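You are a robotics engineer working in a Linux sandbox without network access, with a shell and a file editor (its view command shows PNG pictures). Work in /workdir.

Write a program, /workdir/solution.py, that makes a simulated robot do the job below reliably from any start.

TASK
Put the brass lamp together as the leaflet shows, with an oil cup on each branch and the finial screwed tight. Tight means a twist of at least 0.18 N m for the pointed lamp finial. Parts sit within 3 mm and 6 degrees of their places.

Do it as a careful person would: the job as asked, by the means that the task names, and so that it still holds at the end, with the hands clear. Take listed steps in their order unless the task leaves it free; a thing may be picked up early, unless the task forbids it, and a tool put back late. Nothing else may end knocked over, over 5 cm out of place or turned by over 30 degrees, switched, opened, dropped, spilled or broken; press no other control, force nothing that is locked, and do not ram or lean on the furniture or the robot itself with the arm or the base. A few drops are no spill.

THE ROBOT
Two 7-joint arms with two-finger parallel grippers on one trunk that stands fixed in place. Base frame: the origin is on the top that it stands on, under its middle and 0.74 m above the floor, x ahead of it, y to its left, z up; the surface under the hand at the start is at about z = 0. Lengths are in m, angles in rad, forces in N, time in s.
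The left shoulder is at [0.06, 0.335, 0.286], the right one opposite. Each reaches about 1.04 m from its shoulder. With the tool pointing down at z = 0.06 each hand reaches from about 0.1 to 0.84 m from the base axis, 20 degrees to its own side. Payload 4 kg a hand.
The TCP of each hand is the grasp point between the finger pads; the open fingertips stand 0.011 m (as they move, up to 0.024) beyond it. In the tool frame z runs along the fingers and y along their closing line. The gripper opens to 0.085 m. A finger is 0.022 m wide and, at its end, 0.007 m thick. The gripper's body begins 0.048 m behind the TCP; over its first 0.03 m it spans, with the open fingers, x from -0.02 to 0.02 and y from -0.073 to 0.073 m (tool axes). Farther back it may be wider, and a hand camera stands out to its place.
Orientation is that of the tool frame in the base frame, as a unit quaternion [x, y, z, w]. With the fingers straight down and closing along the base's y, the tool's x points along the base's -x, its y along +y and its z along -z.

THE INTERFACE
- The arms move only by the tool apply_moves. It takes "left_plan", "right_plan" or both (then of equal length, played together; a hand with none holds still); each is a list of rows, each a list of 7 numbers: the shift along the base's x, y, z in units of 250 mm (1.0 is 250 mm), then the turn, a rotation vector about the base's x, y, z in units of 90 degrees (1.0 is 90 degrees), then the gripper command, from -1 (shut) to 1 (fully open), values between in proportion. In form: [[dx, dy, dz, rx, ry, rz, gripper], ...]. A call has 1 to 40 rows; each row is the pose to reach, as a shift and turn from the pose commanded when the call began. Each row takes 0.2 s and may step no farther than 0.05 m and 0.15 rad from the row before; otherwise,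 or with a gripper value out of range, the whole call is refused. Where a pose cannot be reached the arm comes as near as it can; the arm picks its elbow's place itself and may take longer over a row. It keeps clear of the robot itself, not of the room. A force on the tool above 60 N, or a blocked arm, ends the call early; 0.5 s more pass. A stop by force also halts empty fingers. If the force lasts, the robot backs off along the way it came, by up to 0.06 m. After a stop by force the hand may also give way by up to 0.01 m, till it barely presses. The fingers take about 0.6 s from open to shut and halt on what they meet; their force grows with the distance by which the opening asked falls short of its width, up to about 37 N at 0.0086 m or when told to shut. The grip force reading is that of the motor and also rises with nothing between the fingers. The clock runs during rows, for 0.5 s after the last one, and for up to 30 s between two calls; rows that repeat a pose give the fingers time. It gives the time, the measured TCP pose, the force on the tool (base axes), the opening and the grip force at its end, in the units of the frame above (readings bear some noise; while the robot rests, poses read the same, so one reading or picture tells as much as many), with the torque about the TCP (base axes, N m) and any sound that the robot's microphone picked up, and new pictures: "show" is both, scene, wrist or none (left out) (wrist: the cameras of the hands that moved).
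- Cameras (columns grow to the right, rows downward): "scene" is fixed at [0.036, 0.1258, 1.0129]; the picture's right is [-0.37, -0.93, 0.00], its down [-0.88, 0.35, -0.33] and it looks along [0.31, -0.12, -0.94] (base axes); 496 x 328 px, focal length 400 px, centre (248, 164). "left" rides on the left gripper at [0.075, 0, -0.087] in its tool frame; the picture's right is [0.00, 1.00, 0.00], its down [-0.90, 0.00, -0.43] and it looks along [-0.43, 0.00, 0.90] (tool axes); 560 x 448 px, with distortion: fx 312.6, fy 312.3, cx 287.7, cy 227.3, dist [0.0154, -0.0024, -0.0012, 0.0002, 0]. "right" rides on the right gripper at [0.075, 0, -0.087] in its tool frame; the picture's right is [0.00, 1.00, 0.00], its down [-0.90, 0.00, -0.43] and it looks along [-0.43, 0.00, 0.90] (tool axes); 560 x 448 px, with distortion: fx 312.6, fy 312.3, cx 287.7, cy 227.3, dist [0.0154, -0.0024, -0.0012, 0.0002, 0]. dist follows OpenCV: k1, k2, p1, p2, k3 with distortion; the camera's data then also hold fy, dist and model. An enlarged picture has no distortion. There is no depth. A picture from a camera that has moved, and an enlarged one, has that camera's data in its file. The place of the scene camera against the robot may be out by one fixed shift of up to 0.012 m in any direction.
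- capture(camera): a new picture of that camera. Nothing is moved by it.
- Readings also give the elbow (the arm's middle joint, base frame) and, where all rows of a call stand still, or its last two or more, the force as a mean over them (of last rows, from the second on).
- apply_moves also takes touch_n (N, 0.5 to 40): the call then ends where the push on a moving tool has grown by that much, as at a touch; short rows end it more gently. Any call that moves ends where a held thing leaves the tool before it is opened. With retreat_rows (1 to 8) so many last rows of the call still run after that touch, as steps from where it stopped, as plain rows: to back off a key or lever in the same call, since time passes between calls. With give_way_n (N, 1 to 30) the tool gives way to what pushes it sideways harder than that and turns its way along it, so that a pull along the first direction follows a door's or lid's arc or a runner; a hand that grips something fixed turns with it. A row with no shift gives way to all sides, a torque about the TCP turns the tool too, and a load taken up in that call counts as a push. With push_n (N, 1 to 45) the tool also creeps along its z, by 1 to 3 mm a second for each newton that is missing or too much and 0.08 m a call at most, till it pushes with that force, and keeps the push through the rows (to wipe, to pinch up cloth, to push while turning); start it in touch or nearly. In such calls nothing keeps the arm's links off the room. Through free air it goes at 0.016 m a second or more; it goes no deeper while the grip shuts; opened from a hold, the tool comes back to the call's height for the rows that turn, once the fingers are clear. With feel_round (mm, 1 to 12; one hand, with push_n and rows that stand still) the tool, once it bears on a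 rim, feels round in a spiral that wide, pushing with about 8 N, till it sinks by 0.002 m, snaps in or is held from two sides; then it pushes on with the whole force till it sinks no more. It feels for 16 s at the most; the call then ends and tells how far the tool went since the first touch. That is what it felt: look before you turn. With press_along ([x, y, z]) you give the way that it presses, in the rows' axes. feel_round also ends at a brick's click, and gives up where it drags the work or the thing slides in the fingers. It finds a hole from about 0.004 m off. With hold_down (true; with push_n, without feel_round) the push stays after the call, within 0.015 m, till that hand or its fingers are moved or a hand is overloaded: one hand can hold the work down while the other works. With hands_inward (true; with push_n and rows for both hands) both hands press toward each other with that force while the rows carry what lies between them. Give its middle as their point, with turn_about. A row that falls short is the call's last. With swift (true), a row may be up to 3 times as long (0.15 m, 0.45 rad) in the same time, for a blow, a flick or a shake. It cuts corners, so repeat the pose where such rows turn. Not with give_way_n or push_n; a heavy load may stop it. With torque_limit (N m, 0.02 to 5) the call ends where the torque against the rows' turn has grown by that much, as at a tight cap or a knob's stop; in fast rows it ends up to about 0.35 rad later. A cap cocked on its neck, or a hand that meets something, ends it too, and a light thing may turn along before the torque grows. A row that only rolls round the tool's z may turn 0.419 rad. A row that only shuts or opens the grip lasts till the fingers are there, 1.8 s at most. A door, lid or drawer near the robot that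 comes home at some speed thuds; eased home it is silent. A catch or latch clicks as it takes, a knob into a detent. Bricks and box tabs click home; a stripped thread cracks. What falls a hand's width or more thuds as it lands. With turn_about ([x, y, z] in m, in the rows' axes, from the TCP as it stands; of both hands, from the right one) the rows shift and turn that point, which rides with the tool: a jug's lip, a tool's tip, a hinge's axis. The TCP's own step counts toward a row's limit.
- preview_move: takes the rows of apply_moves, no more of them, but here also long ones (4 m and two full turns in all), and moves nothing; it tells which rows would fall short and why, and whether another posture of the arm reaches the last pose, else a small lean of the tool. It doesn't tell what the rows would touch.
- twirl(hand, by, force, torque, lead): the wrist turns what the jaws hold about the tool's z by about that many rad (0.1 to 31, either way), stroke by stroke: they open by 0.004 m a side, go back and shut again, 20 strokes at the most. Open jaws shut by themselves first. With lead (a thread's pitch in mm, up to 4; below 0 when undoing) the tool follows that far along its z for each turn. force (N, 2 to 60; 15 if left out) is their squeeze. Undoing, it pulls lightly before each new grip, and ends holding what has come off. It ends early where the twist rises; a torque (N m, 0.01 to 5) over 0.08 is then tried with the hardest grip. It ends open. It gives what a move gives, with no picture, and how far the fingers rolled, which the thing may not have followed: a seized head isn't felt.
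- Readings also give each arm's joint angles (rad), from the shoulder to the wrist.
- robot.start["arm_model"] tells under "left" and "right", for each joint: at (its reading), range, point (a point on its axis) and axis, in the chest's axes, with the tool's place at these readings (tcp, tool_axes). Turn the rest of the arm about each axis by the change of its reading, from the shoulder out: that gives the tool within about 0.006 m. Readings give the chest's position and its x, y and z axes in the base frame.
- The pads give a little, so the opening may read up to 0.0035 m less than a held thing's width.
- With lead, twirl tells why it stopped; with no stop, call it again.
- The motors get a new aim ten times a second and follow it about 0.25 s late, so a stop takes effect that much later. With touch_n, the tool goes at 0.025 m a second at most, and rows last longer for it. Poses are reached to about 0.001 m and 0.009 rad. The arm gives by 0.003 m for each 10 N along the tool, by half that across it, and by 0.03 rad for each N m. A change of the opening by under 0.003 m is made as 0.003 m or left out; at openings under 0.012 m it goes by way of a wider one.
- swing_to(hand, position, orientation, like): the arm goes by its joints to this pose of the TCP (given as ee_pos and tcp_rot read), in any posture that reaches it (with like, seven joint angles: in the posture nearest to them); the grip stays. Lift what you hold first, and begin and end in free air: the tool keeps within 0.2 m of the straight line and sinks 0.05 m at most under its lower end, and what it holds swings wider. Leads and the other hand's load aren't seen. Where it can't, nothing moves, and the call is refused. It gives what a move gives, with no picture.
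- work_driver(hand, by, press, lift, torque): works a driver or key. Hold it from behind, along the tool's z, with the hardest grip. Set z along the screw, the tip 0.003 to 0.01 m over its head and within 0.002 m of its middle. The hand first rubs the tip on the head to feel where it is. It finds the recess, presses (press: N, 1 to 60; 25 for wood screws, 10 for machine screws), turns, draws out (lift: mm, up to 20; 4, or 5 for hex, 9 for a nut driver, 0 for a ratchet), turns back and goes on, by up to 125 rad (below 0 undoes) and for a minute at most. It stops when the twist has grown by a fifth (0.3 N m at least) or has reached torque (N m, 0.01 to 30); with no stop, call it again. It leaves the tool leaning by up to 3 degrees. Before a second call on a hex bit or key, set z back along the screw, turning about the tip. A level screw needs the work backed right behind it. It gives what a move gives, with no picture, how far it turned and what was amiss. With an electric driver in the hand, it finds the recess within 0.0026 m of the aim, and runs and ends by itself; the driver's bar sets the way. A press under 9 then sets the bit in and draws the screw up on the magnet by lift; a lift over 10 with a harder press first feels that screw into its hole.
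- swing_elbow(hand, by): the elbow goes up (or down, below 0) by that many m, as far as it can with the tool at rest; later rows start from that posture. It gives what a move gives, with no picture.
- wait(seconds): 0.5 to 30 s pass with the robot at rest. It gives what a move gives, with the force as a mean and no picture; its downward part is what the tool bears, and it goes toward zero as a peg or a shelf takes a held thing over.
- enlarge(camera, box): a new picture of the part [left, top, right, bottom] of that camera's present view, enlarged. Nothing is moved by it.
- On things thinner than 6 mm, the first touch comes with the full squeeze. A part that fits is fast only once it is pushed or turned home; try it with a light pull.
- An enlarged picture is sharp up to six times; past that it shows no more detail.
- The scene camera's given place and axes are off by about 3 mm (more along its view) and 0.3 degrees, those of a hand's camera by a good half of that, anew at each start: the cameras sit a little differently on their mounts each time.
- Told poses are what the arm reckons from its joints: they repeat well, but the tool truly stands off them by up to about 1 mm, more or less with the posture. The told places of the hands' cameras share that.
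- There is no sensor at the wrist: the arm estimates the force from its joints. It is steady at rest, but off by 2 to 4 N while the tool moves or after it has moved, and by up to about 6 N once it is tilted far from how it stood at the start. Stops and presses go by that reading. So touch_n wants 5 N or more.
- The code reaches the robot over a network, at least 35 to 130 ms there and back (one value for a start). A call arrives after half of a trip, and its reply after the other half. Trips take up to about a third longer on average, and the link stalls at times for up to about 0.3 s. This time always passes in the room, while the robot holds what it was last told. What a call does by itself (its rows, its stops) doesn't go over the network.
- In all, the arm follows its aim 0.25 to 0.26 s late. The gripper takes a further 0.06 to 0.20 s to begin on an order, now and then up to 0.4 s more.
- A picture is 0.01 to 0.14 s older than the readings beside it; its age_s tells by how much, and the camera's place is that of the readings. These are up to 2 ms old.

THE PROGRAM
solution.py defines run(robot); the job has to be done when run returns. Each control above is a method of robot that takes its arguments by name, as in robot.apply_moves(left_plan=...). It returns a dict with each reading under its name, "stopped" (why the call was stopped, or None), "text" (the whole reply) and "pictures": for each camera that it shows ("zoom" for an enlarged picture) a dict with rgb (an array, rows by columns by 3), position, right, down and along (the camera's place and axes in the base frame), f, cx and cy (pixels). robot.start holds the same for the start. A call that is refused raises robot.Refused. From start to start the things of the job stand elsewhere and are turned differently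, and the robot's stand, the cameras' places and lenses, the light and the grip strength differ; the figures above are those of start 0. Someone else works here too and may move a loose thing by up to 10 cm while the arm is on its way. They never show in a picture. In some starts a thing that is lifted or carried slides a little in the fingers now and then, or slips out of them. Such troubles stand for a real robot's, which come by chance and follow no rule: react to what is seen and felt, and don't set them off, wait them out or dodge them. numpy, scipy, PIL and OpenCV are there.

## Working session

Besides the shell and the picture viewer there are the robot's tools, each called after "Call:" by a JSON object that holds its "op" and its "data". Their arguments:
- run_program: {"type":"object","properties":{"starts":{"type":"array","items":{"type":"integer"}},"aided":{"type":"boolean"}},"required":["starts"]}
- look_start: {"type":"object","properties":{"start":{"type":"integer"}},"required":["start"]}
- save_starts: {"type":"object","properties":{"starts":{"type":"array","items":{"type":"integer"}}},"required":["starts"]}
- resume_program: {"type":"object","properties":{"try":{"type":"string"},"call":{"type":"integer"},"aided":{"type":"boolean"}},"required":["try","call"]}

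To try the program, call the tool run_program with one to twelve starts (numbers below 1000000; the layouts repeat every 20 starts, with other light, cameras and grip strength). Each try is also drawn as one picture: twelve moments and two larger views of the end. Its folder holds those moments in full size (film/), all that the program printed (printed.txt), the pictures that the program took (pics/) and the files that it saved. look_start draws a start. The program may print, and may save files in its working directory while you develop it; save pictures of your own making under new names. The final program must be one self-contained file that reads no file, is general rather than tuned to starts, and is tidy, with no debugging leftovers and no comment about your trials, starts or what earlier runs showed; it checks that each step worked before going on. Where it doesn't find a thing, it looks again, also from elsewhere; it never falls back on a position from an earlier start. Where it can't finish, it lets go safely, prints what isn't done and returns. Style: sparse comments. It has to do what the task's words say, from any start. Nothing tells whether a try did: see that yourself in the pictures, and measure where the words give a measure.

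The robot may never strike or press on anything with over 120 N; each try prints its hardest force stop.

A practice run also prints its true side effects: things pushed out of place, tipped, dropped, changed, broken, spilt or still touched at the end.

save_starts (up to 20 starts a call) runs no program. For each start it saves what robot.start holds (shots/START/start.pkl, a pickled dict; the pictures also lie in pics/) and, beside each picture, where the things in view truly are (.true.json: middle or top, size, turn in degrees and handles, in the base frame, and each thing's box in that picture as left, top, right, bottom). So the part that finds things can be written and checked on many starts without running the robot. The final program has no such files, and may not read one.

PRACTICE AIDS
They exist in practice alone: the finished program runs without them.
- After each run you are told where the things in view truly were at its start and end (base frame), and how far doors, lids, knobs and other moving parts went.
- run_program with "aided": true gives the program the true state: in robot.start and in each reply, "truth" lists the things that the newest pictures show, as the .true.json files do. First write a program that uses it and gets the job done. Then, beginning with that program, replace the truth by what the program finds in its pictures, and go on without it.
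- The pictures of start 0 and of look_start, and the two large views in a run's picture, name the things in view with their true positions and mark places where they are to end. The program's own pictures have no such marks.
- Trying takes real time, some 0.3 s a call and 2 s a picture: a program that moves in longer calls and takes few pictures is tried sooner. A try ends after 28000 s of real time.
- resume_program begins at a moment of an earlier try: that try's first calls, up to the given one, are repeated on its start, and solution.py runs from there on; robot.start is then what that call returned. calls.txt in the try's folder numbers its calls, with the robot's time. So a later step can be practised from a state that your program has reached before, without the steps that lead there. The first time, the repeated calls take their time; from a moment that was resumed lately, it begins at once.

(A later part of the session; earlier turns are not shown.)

```bash
cd /workdir && cat src/c_vision.py src/d_arm.py
```

```text
# ---------------------------------------------------------------- pictures

LIMB = 0.05
BALL = 1.1 * LIMB * unit(np.random.default_rng(0).normal(size=(120, 3)))


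class View:
    """An undistorted picture. `hiding` holds the grippers as (shape, pose), `balls` the rest of the robot."""

    def __init__(self, picture, camera, hiding=(), balls=()):
        self.camera, self.hiding, self.balls, self.rgb = camera, list(hiding), balls, picture["rgb"]
        self.f, self.centre = picture["f"], np.array([picture["cx"], picture["cy"]]) - 0.5
        self.size = np.array(self.rgb.shape[1::-1])
        self.cache = {}

    def project(self, points):
        p = carry(inverse(self.camera), points)
        return p[..., :2] / np.maximum(p[..., 2:], 0.005) * self.f + self.centre, p[..., 2]

    def ray(self, pixel):
        return unit(self.camera[:3, :3] @ np.r_[(pixel - self.centre) / self.f, 1])

    def inside(self, pixels, border=0):
        return ((pixels >= border) & (pixels <= self.size - 1 - border)).all(-1)

    def brass(self):
        """0 to 1 for each pixel: yellow beyond the wood's brown, or a glint next to that."""
        if "brass" not in self.cache:
            rgb = cv2.GaussianBlur(self.rgb.astype(np.float32), (0, 0), 0.9)
            r, g, b = np.log(rgb + 8).transpose(2, 0, 1)
            value = np.clip((1.9 * g - 0.9 * r - b - 0.15) / 0.3, 0, 1)
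            glint = (rgb[..., 0] > 235) & (rgb[..., 1] > 215)
            labels, count = ndimage.label(glint)
            touching = np.bincount(labels[ndimage.binary_dilation(value > 0.5, iterations=2)], minlength=count + 1)
            value[glint & (touching[labels] > 0)] = 1
            self.cache["brass"] = value
        return self.cache["brass"]

    def slopes(self, kind, blur):
        if (kind, blur) not in self.cache:
            image = self.brass()[..., None] if kind == "brass" else np.sqrt(self.rgb / np.float32(255))
            image = cv2.GaussianBlur(image, (0, 0), blur)
            self.cache[kind, blur] = [cv2.Sobel(image, -1, *d, ksize=3) * np.float32(blur / 3.2)
                                      for d in ((1, 0), (0, 1))]
        return self.cache[kind, blur]

    def cover(self, things):
        mask = np.zeros(self.size[::-1], np.uint8)
        for shape, pose in things:
            for corners in (self.triangles(shape, pose)[0] * 16).astype(np.int32):
                cv2.fillConvexPoly(mask, corners, 1, shift=4)
        return mask > 0

    def range(self):
        """For each pixel, how far the view is free of the robot itself."""
        if "range" not in self.cache:
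            free = np.full(self.size[::-1], 9, np.float32)
            for centre in sorted(self.balls, key=lambda c: -np.linalg.norm(c - self.camera[:3, 3])):
                pixels, depth = self.project(centre + BALL)
                if depth.min() > 0.01:
                    cv2.fillConvexPoly(free, cv2.convexHull(pixels.astype(np.int32)), float(depth.mean()))
            self.cache["range"] = free, np.where(ndimage.binary_dilation(self.cover(self.hiding), iterations=4), 0, free)
        return self.cache["range"]

    def values(self, image, points, grippers=True):
        """The image at these points of the room, and whether each is in sight."""
        pixels, depth = self.project(points)
        column, row = np.clip(np.round(pixels), 0, self.size - 1).astype(int).T
        return image[row, column], self.inside(pixels, 3) & (depth < self.range()[grippers][row, column])

    def triangles(self, shape, pose):
        pixels, depth = self.project(carry(pose, shape.points))
        faces = shape.faces[shape.facing(carry(inverse(pose), self.camera[:3, 3]))]
        faces = faces[(depth[faces] > 0.01).all(1)]
        return pixels[faces], depth[faces]

    def hidden(self, points, things, slack=1.2 * MM):
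        pixels, depth = self.project(points)
        hidden = np.zeros(len(points), bool)
        for shape, pose in things:
            corners, far = self.triangles(shape, pose)
            low, high = corners.min(1), corners.max(1)
            near = ((high > pixels.min(0)) & (low < pixels.max(0))).all(1)
            corners, far, low, high = corners[near], far[near], low[near], high[near]
            i, t = np.nonzero((pixels[:, :1] >= low[:, 0]) & (pixels[:, :1] <= high[:, 0])
                              & (pixels[:, 1:] >= low[:, 1]) & (pixels[:, 1:] <= high[:, 1]))
            d = corners[t] - pixels[i, None]
            e, g = np.roll(d, -1, 1), np.roll(d, -2, 1)
            share = e[..., 0] * g[..., 1] - e[..., 1] * g[..., 0]
            share /= share.sum(1, keepdims=True) + 1e-12
            behind = (share / far[t]).sum(1) * (depth[i] - slack) > 1
            hidden[i[behind & (share > 1e-4).all(1)]] = True
        return hidden

    def outline(self, shape, pose, around, count=300):
        """Visible points on contours and creases, with the outward normal in the picture."""
        front = shape.facing(carry(inverse(pose), self.camera[:3, 3]))[shape.sides]
        contour = front[:, 0] != front[:, 1]
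        chosen = contour | (shape.sharp & front.all(1))
        ends = shape.points[shape.edges[chosen]]
        pixels = self.project(carry(pose, ends))[0]
        length = np.linalg.norm(pixels[:, 1] - pixels[:, 0], axis=1) * self.inside(pixels, -self.size[0]).all(1)
        total = np.cumsum(length)
        marks = (np.arange(2 * count) + 0.5) * total[-1] / (2 * count)
        i = np.searchsorted(total, marks)
        part = ((total[i] - marks) / np.maximum(length[i], 1e-9))[:, None]
        local = ends[i, 0] * part + ends[i, 1] * (1 - part)
        points = carry(pose, local)
        at = self.project(points)[0]
        normal = unit(pixels[i, 1] - pixels[i, 0])[:, ::-1] * [1, -1]
        out = self.project(carry(pose, local + shape.normals[shape.sides[chosen][i]].sum(1) * 1e-4))[0] - at
        normal *= np.where((out * normal).sum(1) < 0, -1, 1)[:, None]
        seen = self.values(self.rgb, points, False)[1] & ~self.hidden(points, [(shape, pose), *around, *self.hiding])
        return local[seen], normal[seen], contour[chosen][i][seen]

    def edges_near(self, at, normal, reach, kind):
        """The strongest edges along each normal: offsets in pixels and confidences."""
        step = max(reach / 12, 0.75)
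        offsets = np.arange(-14, 15) * step
        grid = (at[:, None] + offsets[:, None] * normal[:, None]).astype(np.float32)
        gx, gy = (cv2.remap(g, grid, None, cv2.INTER_LINEAR, borderMode=cv2.BORDER_REPLICATE).reshape(*grid.shape[:2], -1)
                  for g in self.slopes(kind, 2 ** (round(2 * np.log2(max(step, 1))) / 2)))
        nx, ny = normal.T[:, :, None, None]
        across, along = gx * nx + gy * ny, np.linalg.norm(gy * nx - gx * ny, axis=2)
        power = -0.4 * across[..., 0] if kind == "brass" else np.linalg.norm(across, axis=2)
        a, b, c = power[:, :-2], power[:, 1:-1], power[:, 2:]
        sure = np.maximum(b - (0.4 if kind == "brass" else 1.5) * along[:, 1:-1] - 0.015, 0) * ((b > a) & (b >= c))
        where = offsets[1:-1] + step * np.clip(0.5 * (a - c) / np.minimum(a - 2 * b + c, -1e-9), -0.5, 0.5)
        best = np.argsort(-sure, axis=1)[:, :4]
        sure = np.take_along_axis(sure, best, 1)
        return np.take_along_axis(where, best, 1), sure / (sure + 0.08)


WIDE = (("brass", 10), ("brass", 6), ("brass", 3), ("colour", 2.5), ("colour", 1.5), ("colour", 1))
NEAR = (("colour", 3), ("colour", 2), ("colour", 1.2), ("colour", 0.8))


def spread(xyz, tilt, yaw):
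    """Standard deviations of a pose in its own axes, from mm and degrees."""
    return np.r_[np.broadcast_to(xyz, 3) * MM, np.broadcast_to(tilt, 2) * DEG, yaw * DEG]


def measure(view, shape, pose, kind, reach, around):
    """Edges near the model's outline, in m at the model, and how a change of pose moves that outline."""
    local, normal, contour = view.outline(shape, pose, around)
    if kind == "brass":
        local, normal = local[contour], normal[contour]
    if len(local) < 8:
        return None
    at, depth = view.project(carry(pose, local))
    scale = depth / view.f
    offsets, sure = view.edges_near(at, normal, reach / scale.mean(), kind)
    pull = np.c_[normal, -(normal * (at - view.centre)).sum(1) / view.f] @ view.camera[:3, :3].T
    own = pull @ pose[:3, :3]
    return offsets * scale[:, None], sure, np.c_[own, np.cross(local, own)], pull


def settle(offsets, sure, slope, start, sigma, reach):
    """Robust Gauss-Newton step; `start` is the present departure from the prior with spread sigma."""
    step = np.zeros(len(sigma))
    for width in reach * np.array([0.6, 0.5, 0.4, 0.3, 0.25, 0.2, 0.2]):
        like = sure * np.exp(-0.5 * ((offsets - (slope @ step)[:, None]) / width) ** 2)
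        like /= like.sum(1, keepdims=True) + 0.15
        weight = 0.1 / width ** 2
        normal = weight * slope.T @ (slope * like.sum(1)[:, None]) + np.diag(sigma ** -2.0)
        step = np.linalg.solve(normal, weight * slope.T @ (like * offsets).sum(1) - start / sigma ** 2)
    return step


def fit(views, shape, guess, sigma, stages=WIDE, around=(), start=None, drift=0.003):
    """Fits the shape's edges to the views, each of which may be off by `drift` times its distance.

    Returns the pose and the share of its outline that is borne out.
    """
    pose, score = guess if start is None else start, 0.0
    slack = [drift * np.linalg.norm(view.camera[:3, 3] - carry(pose, shape.middle)) + 1e-6 for view in views]
    sigma, shifts = np.r_[sigma, np.repeat(slack, 3)], np.zeros((len(views), 3))
    for kind, reach in stages:
        found = [(measure(view, shape, moved(pose, shifts[k]), kind, reach * MM, around), k) for k, view in enumerate(views)]
        found = [(*m[:2], np.c_[m[2], np.kron(np.eye(len(views))[k], m[3])]) for m, k in found if m]
        if not found:
            return pose, 0.0
        offsets, sure, slope = map(np.vstack, zip(*found))
        step = settle(offsets, sure, slope, np.r_[difference(guess, pose), shifts.ravel()], sigma, reach * MM)
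        pose, shifts = nudged(pose, step[:6]), shifts + step[6:].reshape(-1, 3)
        miss = (offsets - (slope @ step)[:, None]) / max(0.35 * reach * MM, 0.4 * MM)
        score = (np.minimum(2 * sure, 1) * np.exp(-0.5 * miss ** 2)).max(1).mean()
    return pose, score


def sample(image, pixels):
    grid = pixels.reshape(-1, pixels.shape[-2], 2).astype(np.float32)
    values = cv2.remap(image, grid, None, cv2.INTER_LINEAR, borderMode=cv2.BORDER_REPLICATE)
    return values.reshape(pixels.shape[:-1] + image.shape[2:])


def search(views, shape, turns, centre, count):
    """The poses, of those turns, that bring the shape best inside the brass near centre."""
    marks = shape.landmarks(50)
    arms = carry(turns, marks - marks.mean(0))
    centres, fields = np.tile(centre, (len(turns), 1)), []
    for view in views:
        far = ndimage.distance_transform_edt(view.brass() < 0.5).astype(np.float32)
        far = cv2.GaussianBlur(far, (0, 0), 2)
        fields.append(np.dstack([far, *np.gradient(far)[::-1]]))
    for damping in (12, 6, 3, 2, 2, 2):
        normal, push, cost = damping * np.eye(3), 0, 0
        for view, field in zip(views, fields):
            pixels, depth = view.project(arms + centres[:, None])
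            values = sample(field, pixels) * view.inside(pixels)[..., None]
            far = values[..., 0] * depth / view.f
            slope = values[..., 1:] @ view.camera[:3, :2].T
            normal = normal + np.swapaxes(slope, 1, 2) @ slope
            push = push + (slope * far[..., None]).sum(1)
            cost = cost + np.minimum(far, 0.006).mean(1)
        centres = centres - np.linalg.solve(normal, push[..., None])[..., 0]
    poses = moved(turns @ shift(*-marks.mean(0)), centres)
    chosen = []
    for i in np.argsort(cost)[:200]:
        if len(chosen) < count and all(np.linalg.norm(difference(p, poses[i])[3:]) > 0.45 for p in chosen):
            chosen.append(poses[i])
    return chosen


def likeness(views, shape, pose, around=()):
    """How well the shape's silhouette matches the brass: 1 when it is full of it and none lies around."""
    total = []
    for view in views:
        depth = view.project(pose[None, :3, 3])[1][0]
        cover, free = view.cover([(shape, pose)]), view.range()[1] > depth
        ring = ~cover & (cv2.distanceTransform((~cover).astype(np.uint8), cv2.DIST_L2, 3) < 0.004 * view.f / depth)
        ring &= free & ~view.cover([thing for thing in around if "tray" not in thing.name])
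        if (cover & free).sum() > 50 and ring.any():
            total.append(view.brass()[cover & free].mean() - view.brass()[ring].mean())
    return np.mean(total) if total else 0.0
# ---------------------------------------------------------------- the arms

SHOULDER = {"left": np.array([0.06, 0.335, 0.286]), "right": np.array([0.06, -0.335, 0.286])}
SENSE = {"left": np.array([-1, 1, 1, 1, 1, 1, 1]), "right": np.array([1, 1, -1, 1, -1, 1, -1])}
UPPER, FORE, WRIST = 0.4208, 0.3143, 0.3095
LIMIT = np.array([3.054, 2.199, 3.054, 2.531, 3.054, 2.042, 3.054])
SWIVELS = np.linspace(-1.0, 1.0, 11)
LENS = shift(0.075, 0, -0.0875) @ spin(Y, -25.5 * DEG) @ spin(Z, np.pi / 2)
WIDEST = 0.085
POSTS = np.array([[x, y, z] for x, y, top in [(0, 0, 1), *SHOULDER.values()] for z in np.arange(0.02, top + 0.03, 0.03)])


def zyz(M):
    return np.stack([np.arctan2(M[..., 1, 2], M[..., 0, 2]), np.arccos(np.clip(M[..., 2, 2], -1, 1)),
                     np.arctan2(M[..., 2, 1], -M[..., 2, 0])], -1)


def flipped(angles):
    """The other three angles that give the same turn."""
    return (angles * [1, -1, 1] + [0, np.pi, 0]) % (2 * np.pi) - np.pi


def postures(hand, tools):
    """Joint angles [..., posture, joint] for each swivel of the elbow and both bends of the wrist."""
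    axes = tools[..., None, :3, :3]
    reach = tools[..., None, :3, 3] - WRIST * axes[..., 2] - SHOULDER[hand]
    far = np.linalg.norm(reach, axis=-1, keepdims=True)
    u = reach / far
    up = unit(Z - u * u[..., 2:])
    out = up * np.cos(SWIVELS)[:, None] + np.cross(u, up) * np.sin(SWIVELS)[:, None]
    rise = np.arccos(np.clip((far ** 2 + UPPER ** 2 - FORE ** 2) / (2 * far * UPPER), -1, 1))
    bend = np.arccos(np.clip((far ** 2 - UPPER ** 2 - FORE ** 2) / (2 * UPPER * FORE), -1, 1))
    z, y = u * np.cos(rise) + out * np.sin(rise), np.cross(out, u)
    upper = np.stack([np.cross(y, z), y, z], -1)
    wrist = zyz(np.swapaxes(upper @ spin(Y, bend[..., 0])[..., :3, :3], -1, -2) @ (axes * [-1, -1, 1]))
    shoulder = zyz(upper)
    twisted = np.abs(shoulder[..., ::2]).sum(-1, keepdims=True) > np.pi
    q = np.concatenate([np.where(twisted, flipped(shoulder), shoulder), np.broadcast_to(bend, twisted.shape)], -1)
    return np.concatenate([np.concatenate([q, w], -1) for w in (wrist, flipped(wrist))], -2) * SENSE[hand]


def skeleton(hand, q):
    """Elbow, wrist and tool pose at these joint angles."""
    t = q * SENSE[hand]
    elbow = shift(*SHOULDER[hand]) @ spin(Z, t[..., 0]) @ spin(Y, t[..., 1]) @ spin(Z, t[..., 2]) @ shift(z=UPPER)
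    wrist = elbow @ spin(Y, t[..., 3]) @ shift(z=FORE)
    tool = wrist @ spin(Z, t[..., 4]) @ spin(Y, t[..., 5]) @ spin(Z, t[..., 6] + np.pi) @ shift(z=WRIST)
    return elbow[..., :3, 3], wrist[..., :3, 3], tool


def strain(q):
    """Cost of a posture: it grows near joint limits and singular bends, and is infinite beyond."""
    room = np.concatenate([LIMIT - np.abs(q), q[..., 3:4] - 0.35, np.abs(q[..., 5:6]) - 0.12], -1)
    cost = (np.maximum(1 - room / 0.4, 0) ** 2).sum(-1) + 0.3 * np.maximum(q[..., 1] - 1.2, 0)
    cost += 0.08 * (q[..., 0] ** 2 + q[..., 2] ** 2) + 0.02 * q[..., 4] ** 2
    return np.where(room.min(-1) > 0.06, cost, np.inf)


def path_postures(hand, paths):
    """For tool paths [..., step, 4, 4]: joint angles [..., step, posture, joint] and cost [..., posture]."""
    q = postures(hand, paths)
    cost = strain(q).max(-2) + 0.25 * np.tile(np.abs(SWIVELS), 2)
    jump = np.abs(np.diff(q, axis=-3)).max(-3, initial=0)
    return q, np.where(jump[..., 3:].max(-1) < 1.2, cost + 0.3 * jump[..., :3].max(-1), np.inf)


def arm_balls(hand, q):
    """Centres of balls of about 5 cm radius that fill the arm, from the shoulder to the gripper."""
    elbow, wrist, tool = skeleton(hand, q)
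    joints = [np.broadcast_to(SHOULDER[hand], elbow.shape), elbow, wrist, carry(tool, -0.17 * Z[None])[..., 0, :]]
    return np.stack([a + (b - a) * s for a, b, n in zip(joints, joints[1:], (9, 7, 4))
                     for s in np.arange(1, n + 1) / n], -2)


def fingertip(gap):
    """How far the fingertips stand beyond the TCP."""
    return np.sqrt(0.05715 ** 2 - (gap / 2 - 0.0053) ** 2) - 0.0327


def gripper_boxes(gap):
    """Boxes (x0, x1, y0, y1, z0, z1) in the tool frame; the first four are the fingers."""
    g, tip = gap / 2 / MM, fingertip(gap) / MM
    sided = [(11, g, g + 6.5, tip - 38, tip), (8.5, g + 6, g + 12.5, tip - 45, tip - 6.5),
             (15, g, g + 32, tip - 56, tip - 39), (20, 0.4 * g, 50 + 0.6 * g, -50, tip - 56)]
    boxes = [(-x, x, *sorted((s * y0, s * y1)), z0, z1) for x, y0, y1, z0, z1 in sided for s in (1, -1)]
    return MM * np.array(boxes + [(-20, 20, -63 - g / 4, 63 + g / 4, -97, -48), (-38, 38, -38, 38, -150, -96),
                                  (-56, -30, -17, 17, -120, -80), (36, 101, -17, 17, -126, -82),
                                  (-45, 82, -50, 50, -180, -142)])


@functools.lru_cache(maxsize=200)
def gripper_shape(gap):
    return Shape(*(box(*b) for b in gripper_boxes(gap)[:9] / MM), spacing=50)


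def pad_shape(gap):
    """The finger pads of the open gripper, in the axes of its camera."""
    line = np.array([(x, z if z > 0 else -26.6) for x, z in rounded(11, 10.85, 4.8)[[*range(10), 10, 19]]])
    pieces = []
    for side, layer in itertools.product((1, -1), ((0, 1.55), (1.55, 6.58))):
        near, far = sorted(side * (gap / 2 / MM + y) for y in layer)
        points, faces = loft([np.c_[line[:, 0] * size, np.full(len(line), y), line[:, 1] * size]
                              for size, y in ((0, far), (1, far), (1, near), (0, near))])
        pieces.append((carry(inverse(LENS), points * MM) / MM, faces))
    return Shape(*pieces)


@functools.lru_cache(maxsize=200)
def gripper_cloud(gap, spacing):
    clouds = []
    for b in gripper_boxes(gap):
        ticks = [np.linspace(a, c, int((c - a) / spacing) + 2) for a, c in b.reshape(3, 2)]
        grid = np.stack(np.meshgrid(*ticks), -1).reshape(-1, 3)
        clouds.append(grid[((grid == b[::2]) | (grid == b[1::2])).any(1)])
    return np.vstack(clouds)


def gripper_room(tools, gap, cloud):
    """The gripper's least distance from the cloud over these tool poses, up to 15 mm."""
    solid = gripper_boxes(gap)
    solid = np.r_[solid[:2] + np.array([0, 0, 0, 0, 0, -2.5]) * MM, solid[:2] + np.array([2.5, -2.5, 0, 0, 0, 0]) * MM, solid[2:]]
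    low, high, room = solid[:, ::2], solid[:, 1::2], 0.015
    for back in inverse(np.reshape(tools, (-1, 4, 4))):
        local = carry(back, cloud)
        local = local[((local > low.min(0) - room) & (local < high.max(0) + room)).all(1)]
        for a, b in zip(low, high):
            out = np.maximum(a - local, local - b)
            out = out[out.max(1, initial=-1) < room]
            room = (np.linalg.norm(np.maximum(out, 0), axis=1) + np.minimum(out.max(1), 0)).min(initial=room)
        if room < 0:
            break
    return room


def gripper_height(tools, gap):
    """Height of the gripper's lowest point, with the fingertips' round corners."""
    solid = gripper_boxes(gap)
    solid[:2] += np.array([1, -1, 0, 0, 0, -1]) * 0.004
    low = carry(tools, (solid[:, ::2] + solid[:, 1::2]) / 2)[..., 2]
    low -= np.abs(tools[..., 2, :3]) @ (solid[:, 1::2] - solid[:, ::2]).T / 2
    low[..., :2] -= 0.004 * np.hypot(tools[..., 2, 0], tools[..., 2, 2])[..., None]
    return low.min(-1)


def between(A, B, share):
    """Poses on the straight way from A to B."""
    step = np.multiply.outer(share, difference(A, B))
    T = A @ turn(step[..., 3:])
    return moved(T, step[..., :3] @ A[:3, :3].T)


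class Robot:
    """The robot's controls in terms of tool poses."""

    def __init__(self, link):
        self.link, self.reading = link, link.start
        self.opening = {h: min(self.gap(h), WIDEST) for h in HANDS}
        self.mount = {h: LENS for h in HANDS}
        self.lens = link.start["pictures"]

    def tool(self, hand):
        T = shift(*self.reading[hand + "_ee_pos"])
        T[:3, :3] = Rotation.from_quat(self.reading[hand + "_tcp_rot"]).as_matrix()
        return T

    def joints(self, hand):
        return np.array(self.reading[hand + "_joint angles"])

    def gap(self, hand):
        return self.reading[hand + "_finger_gap"]

    def force(self, hand):
        return np.array(self.reading[hand + "_ft_force"])

    def call(self, control, **arguments):
        try:
            self.reading = getattr(self.link, control)(**arguments)
        except self.link.Refused as refusal:
            raise Setback(f"{control} was refused: {refusal}") from None
        return self.reading["stopped"]

    def move(self, hand, *goals, opening=None, stride=0.04, rest=0, **options):
        """Goes straight through the goals. Returns why the call was stopped, or None."""
        if opening is not None:
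            self.opening[hand] = min(opening, WIDEST)
        start = last = self.tool(hand)
        poses = []
        for goal in goals or [start]:
            step = difference(last, goal)
            count = int(max(np.linalg.norm(step[:3]) / stride, np.linalg.norm(step[3:]) / 0.13)) + 1
            poses += list(between(last, goal, np.arange(1, count + 1) / count))
            last = goal
        poses += [last] * rest
        while poses:
            rows = [[*((T[:3, 3] - start[:3, 3]) / 0.25),
                     *(Rotation.from_matrix(T[:3, :3] @ start[:3, :3].T).as_rotvec() / (np.pi / 2)),
                     2 * self.opening[hand] / WIDEST - 1] for T in poses[:20]]
            stopped = self.call("apply_moves", **{hand + "_plan": np.array(rows).tolist()}, **options)
            if stopped:
                return stopped
            start, poses = poses[:20][-1], poses[20:]
        return None

    def go(self, hand, *goals, **options):
        stopped = self.move(hand, *goals, **options)
        miss = difference(self.tool(hand), goals[-1])
        if stopped or np.linalg.norm(miss[:3]) > 0.004 or np.linalg.norm(miss[3:]) > 0.04:
            raise Setback(f"the {hand} hand fell short of its goal ({stopped})")

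    def grip(self, hand, opening):
        self.move(hand, opening=opening, rest=2)
        return self.gap(hand)

    def swing(self, hand, q):
        """Goes to these joint angles in pieces short enough to stay on the straight way there."""
        start = self.joints(hand)
        count = int(np.abs(q - start).max() / 0.8) + 1
        for piece in np.linspace(start, q, count + 1)[1:]:
            goal = skeleton(hand, piece)[2]
            stopped = self.call("swing_to", hand=hand, position=goal[:3, 3].tolist(), like=piece.tolist(),
                                orientation=Rotation.from_matrix(goal[:3, :3]).as_quat().tolist())
            if stopped:
                raise Setback(f"the {hand} arm was stopped on its way ({stopped})")

    def enlarge(self, hand, frame=None):
        frame = (0, 0, *self.lens[hand]["rgb"].shape[1::-1]) if frame is None else frame
        picture = self.link.enlarge(camera=hand, box=[int(v) for v in frame])["pictures"]["zoom"]
        near = [h for h in HANDS if np.linalg.norm(self.tool(h)[:3, 3] - self.tool(hand)[:3, 3]) < 0.45]
        balls = np.vstack([POSTS, arm_balls(hand, self.joints(hand))[:-4], arm_balls(OTHER[hand], self.joints(OTHER[hand]))])
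        return View(picture, self.tool(hand) @ self.mount[hand],
                    [(gripper_shape(round(self.gap(h), 4)), self.tool(h)) for h in near], balls)

    def look(self, hand, points, margin=0.008):
        """An enlarged picture of the points."""
        p, lens = carry(inverse(self.tool(hand) @ self.mount[hand]), points), self.lens[hand]
        size = np.array(lens["rgb"].shape[1::-1])
        pixels = p[:, :2] / np.maximum(p[:, 2:], 0.01) * lens["f"] + [lens["cx"], lens["cy"]]
        pad = margin * lens["f"] / max(p[:, 2].mean(), 0.05)
        low, high = np.clip([pixels.min(0) - pad, pixels.max(0) + pad], 0, size)
        half = size / 2 * np.clip(((high - low) / size).max(), 1 / 6, 1)
        centre = np.clip((low + high) / 2, half, size - half)
        return self.enlarge(hand, [*(centre - half), *(centre + half)])

    def calibrate(self, hand):
        """Finds how the camera sits on its mount from the edges of its own open finger pads."""
        corners = np.array([[11, 42, 11], [-11, 42, 11], [11, 49, -27], [-11, 42, -15]]) * MM
        views = [self.look(hand, carry(self.tool(hand), corners * [1, side, 1]), 0.004) for side in (1, -1)]
        for view in views:
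            view.camera, view.hiding, view.balls = np.eye(4), [], []
        pads, stages = pad_shape(self.gap(hand)), [("colour", reach) for reach in (3, 2, 1.2, 0.8, 0.5, 0.3)]
        pose, score = max((fit(views, pads, np.eye(4), spread([1.5, 1.5, 3], 0.2, 0.2), stages, start=shift(x, y, z), drift=0)
                           for x, y, z in MM * np.array(list(itertools.product([-1.5, 1.5], [-1.5, 1.5], [-3, 0, 3])))),
                          key=lambda result: result[1])
        log("calibrate", hand, score, difference(np.eye(4), inverse(pose)) * 1000)
        if score < 0.45:
            raise Setback(f"the {hand} camera does not see its fingers")
        self.mount[hand] = LENS @ inverse(pose)


def viewpoint(target, yaw, tilt, distance, aside):
    """Tool pose whose camera sees the target at that distance, `aside` from the tool's z toward the fingers."""
    T = pointing(yaw, tilt)
    sight = np.array([-np.sin(aside), 0, np.cos(aside)]) * distance + LENS[:3, 3]
    return moved(T, target - T[..., :3, :3] @ sight)
```

```bash
cd /workdir && cat src/e_scene.py src/f_plan.py
```

```text
# ---------------------------------------------------------------- finding things

CELL = 0.004
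GROUND = np.stack(np.meshgrid(np.arange(-0.04, 0.62, CELL), np.arange(-0.8, 0.8, CELL), [0], indexing="ij"), -1)[:, :, 0]


def ground_map(views, images, height):
    """Mean over the views of each cell at that height, and how many views see the cell."""
    values, seen = zip(*(view.values(image, GROUND.reshape(-1, 3) + height * Z) for view, image in zip(views, images)))
    count = np.sum(seen, 0).reshape(GROUND.shape[:2])
    return np.sum(np.multiply(values, seen), 0).reshape(count.shape) / np.maximum(count, 1), count


def blueness(view):
    return np.log((view.rgb[..., 2] + 8.0) / (view.rgb[..., 0] + 8.0))


def showing(views, point, count):
    """The views that show the point best."""
    around = point + 0.025 * np.r_[np.eye(3), -np.eye(3)]
    rated = [(view.values(view.rgb, around)[1].mean() ** 3 * view.f / np.linalg.norm(point - view.camera[:3, 3]) ** 2,
              view) for view in views]
    rated.sort(key=lambda pair: -pair[0])
    return [view for rate, view in rated[:count] if rate > 0.1 * rated[0][0]]


def find_trays(views):
    blue = ground_map(views, [np.clip(blueness(view) * 3 + 0.3, -1, 1) for view in views], 0.01)[0].astype(np.float32)
    ticks = np.arange(-55, 56) * CELL
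    trays = []
    for name in ("parts tray", "branch tray"):
        best, half = (-np.inf, None), SHAPES[name].points.max(0)
        for yaw in np.arange(0, 360, 4) * DEG:
            x, y, _ = carry(spin(Z, -yaw), np.stack(np.meshgrid(ticks, ticks, 0, indexing="ij"), -1)[:, :, 0]).transpose(2, 0, 1)
            beyond = np.maximum(np.abs(x) - half[0], np.abs(y) - half[1])
            rack = (np.abs(x - 0.031) < 0.015) & (np.abs(y) < 0.122) & (name == "branch tray")
            pattern = np.where(rack | (beyond > 0), -1, 1) * (beyond < 0.02)
            match = cv2.filter2D(blue, -1, pattern.astype(np.float32), borderType=cv2.BORDER_CONSTANT)
            if match.max() > best[0]:
                best = match.max(), shift(*GROUND.reshape(-1, 3)[match.argmax()]) @ spin(Z, yaw)
        pose, score = fit(showing(views, best[1][:3, 3], 5), SHAPES[name], best[1], spread([5, 5, 0.1], 0.05, 3),
                          [("colour", reach) for reach in (12, 8, 5, 4)])
        if score > 0.25:
            trays.append(Thing(name, pose))
            blue[cKDTree(trays[-1].cloud()).query(GROUND, distance_upper_bound=0.015)[0] < 1] = -1
    return trays


def find_leaflet(views, foot):
    """Points on the leaflet, which leans back from the pale edge that runs behind the foot."""
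    pale = ground_map(views, [blueness(view) > -0.33 for view in views], 0.003)[0] > 0.7
    blue = ground_map(views, [blueness(view) > 0.2 for view in views], 0.003)[0] > 0.3
    pale &= ~ndimage.binary_dilation(blue, iterations=3) & (GROUND[..., 0] > foot[0] + 0.07)
    pale = ndimage.binary_opening(pale, np.ones((2, 15)))
    edge = GROUND[pale.argmax(0), np.arange(pale.shape[1])]
    edge = edge[pale.any(0) & (edge[:, 0] > foot[0] + 0.085)]
    if len(edge) < 50:
        edge = np.array([[foot[0] + 0.13, y, 0] for y in foot[1] + np.arange(-0.3, 0.3, CELL)])
    return (edge[::2, None] + np.outer(np.arange(0, 0.27, 0.008), [np.tan(35 * DEG), 0, 1])).reshape(-1, 3)


def guesses(views, name, centre, fallen):
    """Poses from which to fit a part near centre, each with its spread."""
    shape, found = SHAPES[name], []
    if name != "branch" and not fallen:
        found = [(shift(*centre[:2], TRAY_FLOOR / 2) @ spin(Z, yaw * DEG), spread([6, 6, 2], 0.7, 10))
                 for yaw in (range(0, 72, 12) if name == "hub" else [0])]
    if (name in ("branch", "finial")) != fallen:
        turns = {"branch": BRANCH_TURNS, "finial": LYING_TURNS}.get(name, FALLEN_TURNS)
        found += [(pose, spread(6, 10, 10)) for pose in search(views, shape, turns, centre, 6 if name == "branch" else 3)]
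    return found


def recognise(views, names, centre, around, fallen=False):
    """The part that best explains the brass near centre, and its score."""
    trials = []
    for name in names:
        for guess, sigma in guesses(views, name, centre, fallen):
            pose, score = fit(views, SHAPES[name], guess, sigma, WIDE[:3], around)
            trials.append((score * likeness(views, SHAPES[name], pose, around), name, guess, sigma, pose))
    trials.sort(key=lambda trial: -trial[0])
    best = None, 0.0
    for rough, name, guess, sigma, pose in trials[:8]:
        if rough > 0.5 * trials[0][0]:
            pose, score = fit(views, SHAPES[name], guess, sigma, WIDE[2:], around, pose)
            score *= likeness(views, SHAPES[name], pose, around) * (-0.004 < carry(pose, SHAPES[name].points)[:, 2].min() < 0.04)
            if score > best[1]:
                best = Thing(name, pose), score
    return best


def brass_cells(views):
    """For each cell of the ground: whether all views agree on brass above it, and at what height."""
    heights = np.arange(0.006, 0.06, 0.006)
    layers = [ground_map(views, [view.brass() for view in views], height) for height in heights]
    agreed = np.array([np.maximum(mean - 0.6, 0) * (count >= 2) for mean, count in layers])
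    return agreed.any(0), np.tensordot(heights, agreed, 1) / np.maximum(agreed.sum(0), 1e-9)


def find_foot(views):
    thickness = ndimage.distance_transform_edt(ndimage.binary_closing(brass_cells(views)[0], iterations=2)) * CELL
    best = None, 0.0
    while thickness.max() > 0.045:
        centre = GROUND.reshape(-1, 3)[thickness.argmax()]
        thickness[np.linalg.norm(GROUND - centre, axis=2) < 0.06] = 0
        near = showing(views, centre + 0.03 * Z, 4)
        pose, score = fit(near, SHAPES["foot"], shift(*centre), spread([8, 8, 0.3], 0.2, 1), COARSE)
        score *= likeness(near, SHAPES["foot"], pose)
        if score > max(best[1], 0.25):
            best = Thing("foot", pose), score
    return best[0]


def find_clumps(views, known, wall):
    """Points on each patch of brass that the known things do not account for, the largest first."""
    cells, height = brass_cells(views)
    taken = np.vstack([wall] + [thing.cloud() for thing in known if "tray" not in thing.name])
    cells[cells] = cKDTree(taken[:, :2]).query(GROUND[cells][:, :2])[0] > 0.01
    labels, count = ndimage.label(ndimage.binary_dilation(cells))
    clumps = [(GROUND + height[..., None] * Z)[cells & (labels == k + 1)] for k in range(count)]
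    return sorted((clump for clump in clumps if 8 <= len(clump) < 700), key=len, reverse=True)


def name_clump(views, clump, names, known):
    """The parts in a clump, with their scores."""
    found = []
    while len(clump) >= 8:
        around = [thing for thing in known + [thing for thing, _ in found]
                  if np.linalg.norm(thing.middle() - clump.mean(0)) < thing.shape.radius + 0.1]
        along = (clump - clump.mean(0)) @ np.linalg.svd(clump - clump.mean(0), full_matrices=False)[2][:2].T
        pieces = [clump, *(clump[side * along[:, k] >= 0] for k in (0, 1) for side in (1, -1))]
        best = None, 0.0
        for piece, fallen in [(clump, False), (clump, True), *((piece, False) for piece in pieces[1:] if len(clump) > 90)]:
            best = max(best, recognise(views, names, piece.mean(0), around, fallen), key=lambda pair: pair[1])
            if best[1] > SURE:
                break
        log("clump", len(clump), clump.mean(0), best[0] and best[0].name, best[1])
        if best[1] < DOUBTFUL:
            break
        found.append(best)
        left = cKDTree(best[0].cloud()[:, :2]).query(clump[:, :2])[0] > 0.01
        if left.all() or left.sum() < 20:
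            break
        clump = clump[left]
    return found


SURE, DOUBTFUL = 0.42, 0.18
COARSE = (("brass", 9), ("brass", 5), ("colour", 4), ("colour", 2.5))

# ---------------------------------------------------------------- grasps and ways

Grasp = collections.namedtuple("Grasp", "tool width cost fits")
Plan = collections.namedtuple("Plan", "cost hand path joints opening choice")


def pinches(name, point, closing, width, depths, cost, fits=(), asides=(0,)):
    """Grasps across `point` from all round the closing line. Those whose lean is within `fits` can fit the part."""
    grasps, own = [], SHAPES[name].cloud
    for sign in (1, -1) if name == "branch" else (1,):
        y = sign * unit(np.array(closing, float))
        z = unit(-Z + y * y[2]) if abs(y[2]) < 0.5 else Y
        base = shift(*np.array(point) * MM)
        base[:3, :3] = np.c_[np.cross(y, z), y, z]
        for angle, depth, aside in itertools.product(range(-180, 180, 10), depths, asides):
            tool = base @ spin(Y, angle * DEG) @ shift(aside * MM, 0, depth * MM - fingertip(width * MM))
            if gripper_room(tool, (width + 3) * MM, own) > 0:
                grasps.append(Grasp(tool, width * MM, cost + 0.1 * (depths[0] - depth),
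                                    bool(fits) and fits[0] <= angle * sign <= fits[1]))
    return grasps


@functools.lru_cache(maxsize=None)
def grasps_for(name):
    table = {
        "thick stem": [((0, 0, 54), Y, 32, [10], 0, (-50, 50)), ((0, 0, 28), Y, 39.6, [10], 0.5, (-60, 60))],
        "hub": [((0, 0, 15.5), Y, 58, [7, 5], 0, (-50, 50))],
        "branch": [((6, 0, 7), Y, 9.4, [4.5, 3], 0, (-30, 30)), ((66, 0, 17.5), X, 6, [7, 5, 3.5], 0.3, (), (-5.5, 5.5)),
                   ((61.5, 0, 3.5), (0.26, 0, 1), 35.5, [8, 5, 3], 0.3), ((0, 0, -7), X, 10, [5, 2], 0.6, (), (-5.5, 5.5))],
        "cup": [((0, 0, 26), Y, 40.8, [10], 0, (-50, 50)), ((0, 0, 1), Y, 22.4, [6], 0.5)],
        "slim stem": [((0, 0, 48), Y, 24, [10], 0, (-50, 50)), ((0, 0, 25), Y, 24.4, [8], 0.2, (-60, 60))],
        "bowl": [((0, 0, 19), Y, 59.2, [8], 0, (-50, 50)), ((0, 0, 16), Y, 18, [6], 0.6, (-10, 10))],
        "finial": [((0, 0, 25), Y, 28.5, [9], 0, (0, 0)), ((0, 0, 5), Y, 21, [7], 0.3)],
    }
    return [grasp for entry in table[name] for grasp in pinches(name, *entry)]


def symmetries(name):
    return np.eye(4)[None] if name == "branch" else spin(Z, np.arange(0, 360, 15) * DEG)


def level(vectors):
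    return unit(vectors * [1, 1, 0])


def pick_paths(tools):
    """Two poses to look from, then the way in between the fingers' own planes."""
    y = tools[..., :3, 1]
    up = unit(Z - y * y[..., 2:] - 0.5 * tools[..., :3, 2] * (np.abs(y[..., 2:]) > 0.2))
    side = level(y + 1e-3 * tools[..., :3, 0])
    side = side * np.where(side[..., 1:2] * tools[..., 1:2, 3] > 0, -1, 1)
    offsets = [0.08 * up + 0.03 * Z + 0.05 * side, 0.08 * up, 0.045 * up, 0.02 * up, 0 * up]
    return np.stack([moved(tools, offset) for offset in offsets], -3)


def place_paths(tools, bottom):
    """Two poses to look from, clear above the rod, then straight down. `bottom` is the load's final lowest point."""
    rise = ROD_TOP + 0.03 - bottom
    back, side = -0.05 * level(tools[..., :3, 0]), 0.04 * level(tools[..., :3, 1])
    offsets = [rise * Z + back + side, rise * Z + back - side, *(rise * share * Z for share in (1, 0.7, 0.4, 0.15, 0))]
    return np.stack([moved(tools, offset) for offset in offsets], -3)


def squeeze(room, least=1 * MM, ample=6 * MM):
    """Cost of having so little room."""
    return np.where(room < least, np.inf, 2 * np.maximum((ample - room) / (ample - least), 0) ** 2)


class Space:
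    """What one arm has to keep clear of: a cloud, the ground and balls of the robot itself."""

    def __init__(self, hand, cloud, ground, balls=()):
        self.hand, self.cloud, self.ground = hand, cloud, ground
        self.tree, self.robot = cKDTree(cloud), cKDTree(np.vstack([POSTS, *balls]))

    def arm_room(self, q):
        balls = arm_balls(self.hand, q)[..., 3:, :]
        room = np.minimum(self.tree.query(balls, distance_upper_bound=0.1)[0], balls[..., 2] - self.ground)
        return np.minimum(room, self.robot.query(balls, distance_upper_bound=0.2)[0] - LIMB).min(-1) - LIMB

    def hand_room(self, tools, points):
        points = carry(tools, points)
        room = np.minimum(self.tree.query(points, distance_upper_bound=0.05)[0], points[..., 2] - self.ground)
        return np.minimum(room, self.robot.query(points, distance_upper_bound=0.1)[0] - LIMB).min(-1)

    def choose(self, paths, costs, openings, near=None, limit=np.inf):
        """The cheapest of the tool paths [option, step] that the arm can follow, or None."""
        best = None
        if not len(paths):
            return None
        q, table = path_postures(self.hand, paths)
        table = table + np.reshape(costs, (-1, 1))
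        if near is not None:
            table = table + 0.1 * np.abs(q[:, 0] - near).max(-1)
        for i in np.argsort(table.min(1)):
            if not table[i].min() < limit:
                break
            cloud = self.cloud[self.tree.query_ball_point(paths[i, -1, :3, 3], 0.2)]
            for more, opening in enumerate(openings[i]):
                extra = 0.3 * more + squeeze(gripper_room(paths[i, :0:-1], opening, cloud))
                if table[i].min() + extra >= limit:
                    continue
                posts = carry(paths[i], gripper_cloud(round(opening, 3), 0.02))
                extra = extra + squeeze(self.robot.query(posts, distance_upper_bound=0.1)[0].min() - LIMB, 0.004, 0.02)
                usable = np.nonzero(table[i] + extra < limit)[0]
                if len(usable):
                    total = table[i, usable] + extra + squeeze(self.arm_room(q[i][:, usable]).min(0), 0.015, 0.05)
                    if total.min() < limit:
                        limit = total.min()
                        best = Plan(limit, self.hand, paths[i], q[i, :, usable[total.argmin()]], opening, i)
                if extra < 0.3:
                    break
        return best

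    def route(self, start, goal, points):
        """Joint angles by which the arm gets to the goal with `points` (tool frame) clear all the way."""
        def room(q):
            return np.minimum(self.arm_room(q), self.hand_room(skeleton(self.hand, q)[2], points))

        ends = np.minimum(room(np.array([start, goal])) - 0.004, 0.035)

        def needed(q):
            return np.minimum(0.035, (ends + 0.08 * np.abs(q[:, None] - [start, goal]).max(2)).min(1))

        def clear(a, b):
            q = np.linspace(a, b, int(np.abs(b - a).max() / 0.05) + 2)
            return all((room(q[k::4]) >= needed(q[k::4])).all() for k in range(min(4, len(q))))

        if clear(start, goal):
            return [goal]
        rng = np.random.default_rng(0)
        for width in (0.25, 0.5, 0.9):
            vias = np.clip(start + rng.uniform(0.1, 0.9, (80, 1)) * (goal - start) + rng.normal(0, width, (80, 7)),
                           0.1 - LIMIT, LIMIT - 0.1)
            vias = vias[(vias[:, 3] > 0.3) & (room(vias) > 0.04)]
            vias = vias[np.argsort(np.abs(vias - start).max(1) + np.abs(vias - goal).max(1))]
            first, last = [], []
            for via in vias:
                leaves, arrives = clear(start, via), clear(via, goal)
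                if leaves and arrives:
                    return [via, goal]
                first, last = first + [via] * leaves, last + [via] * arrives
            for a, b in itertools.product(first[:5], last[:5]):
                if clear(a, b):
                    return [a, b, goal]
        raise Setback(f"the {self.hand} arm finds no free way")
```

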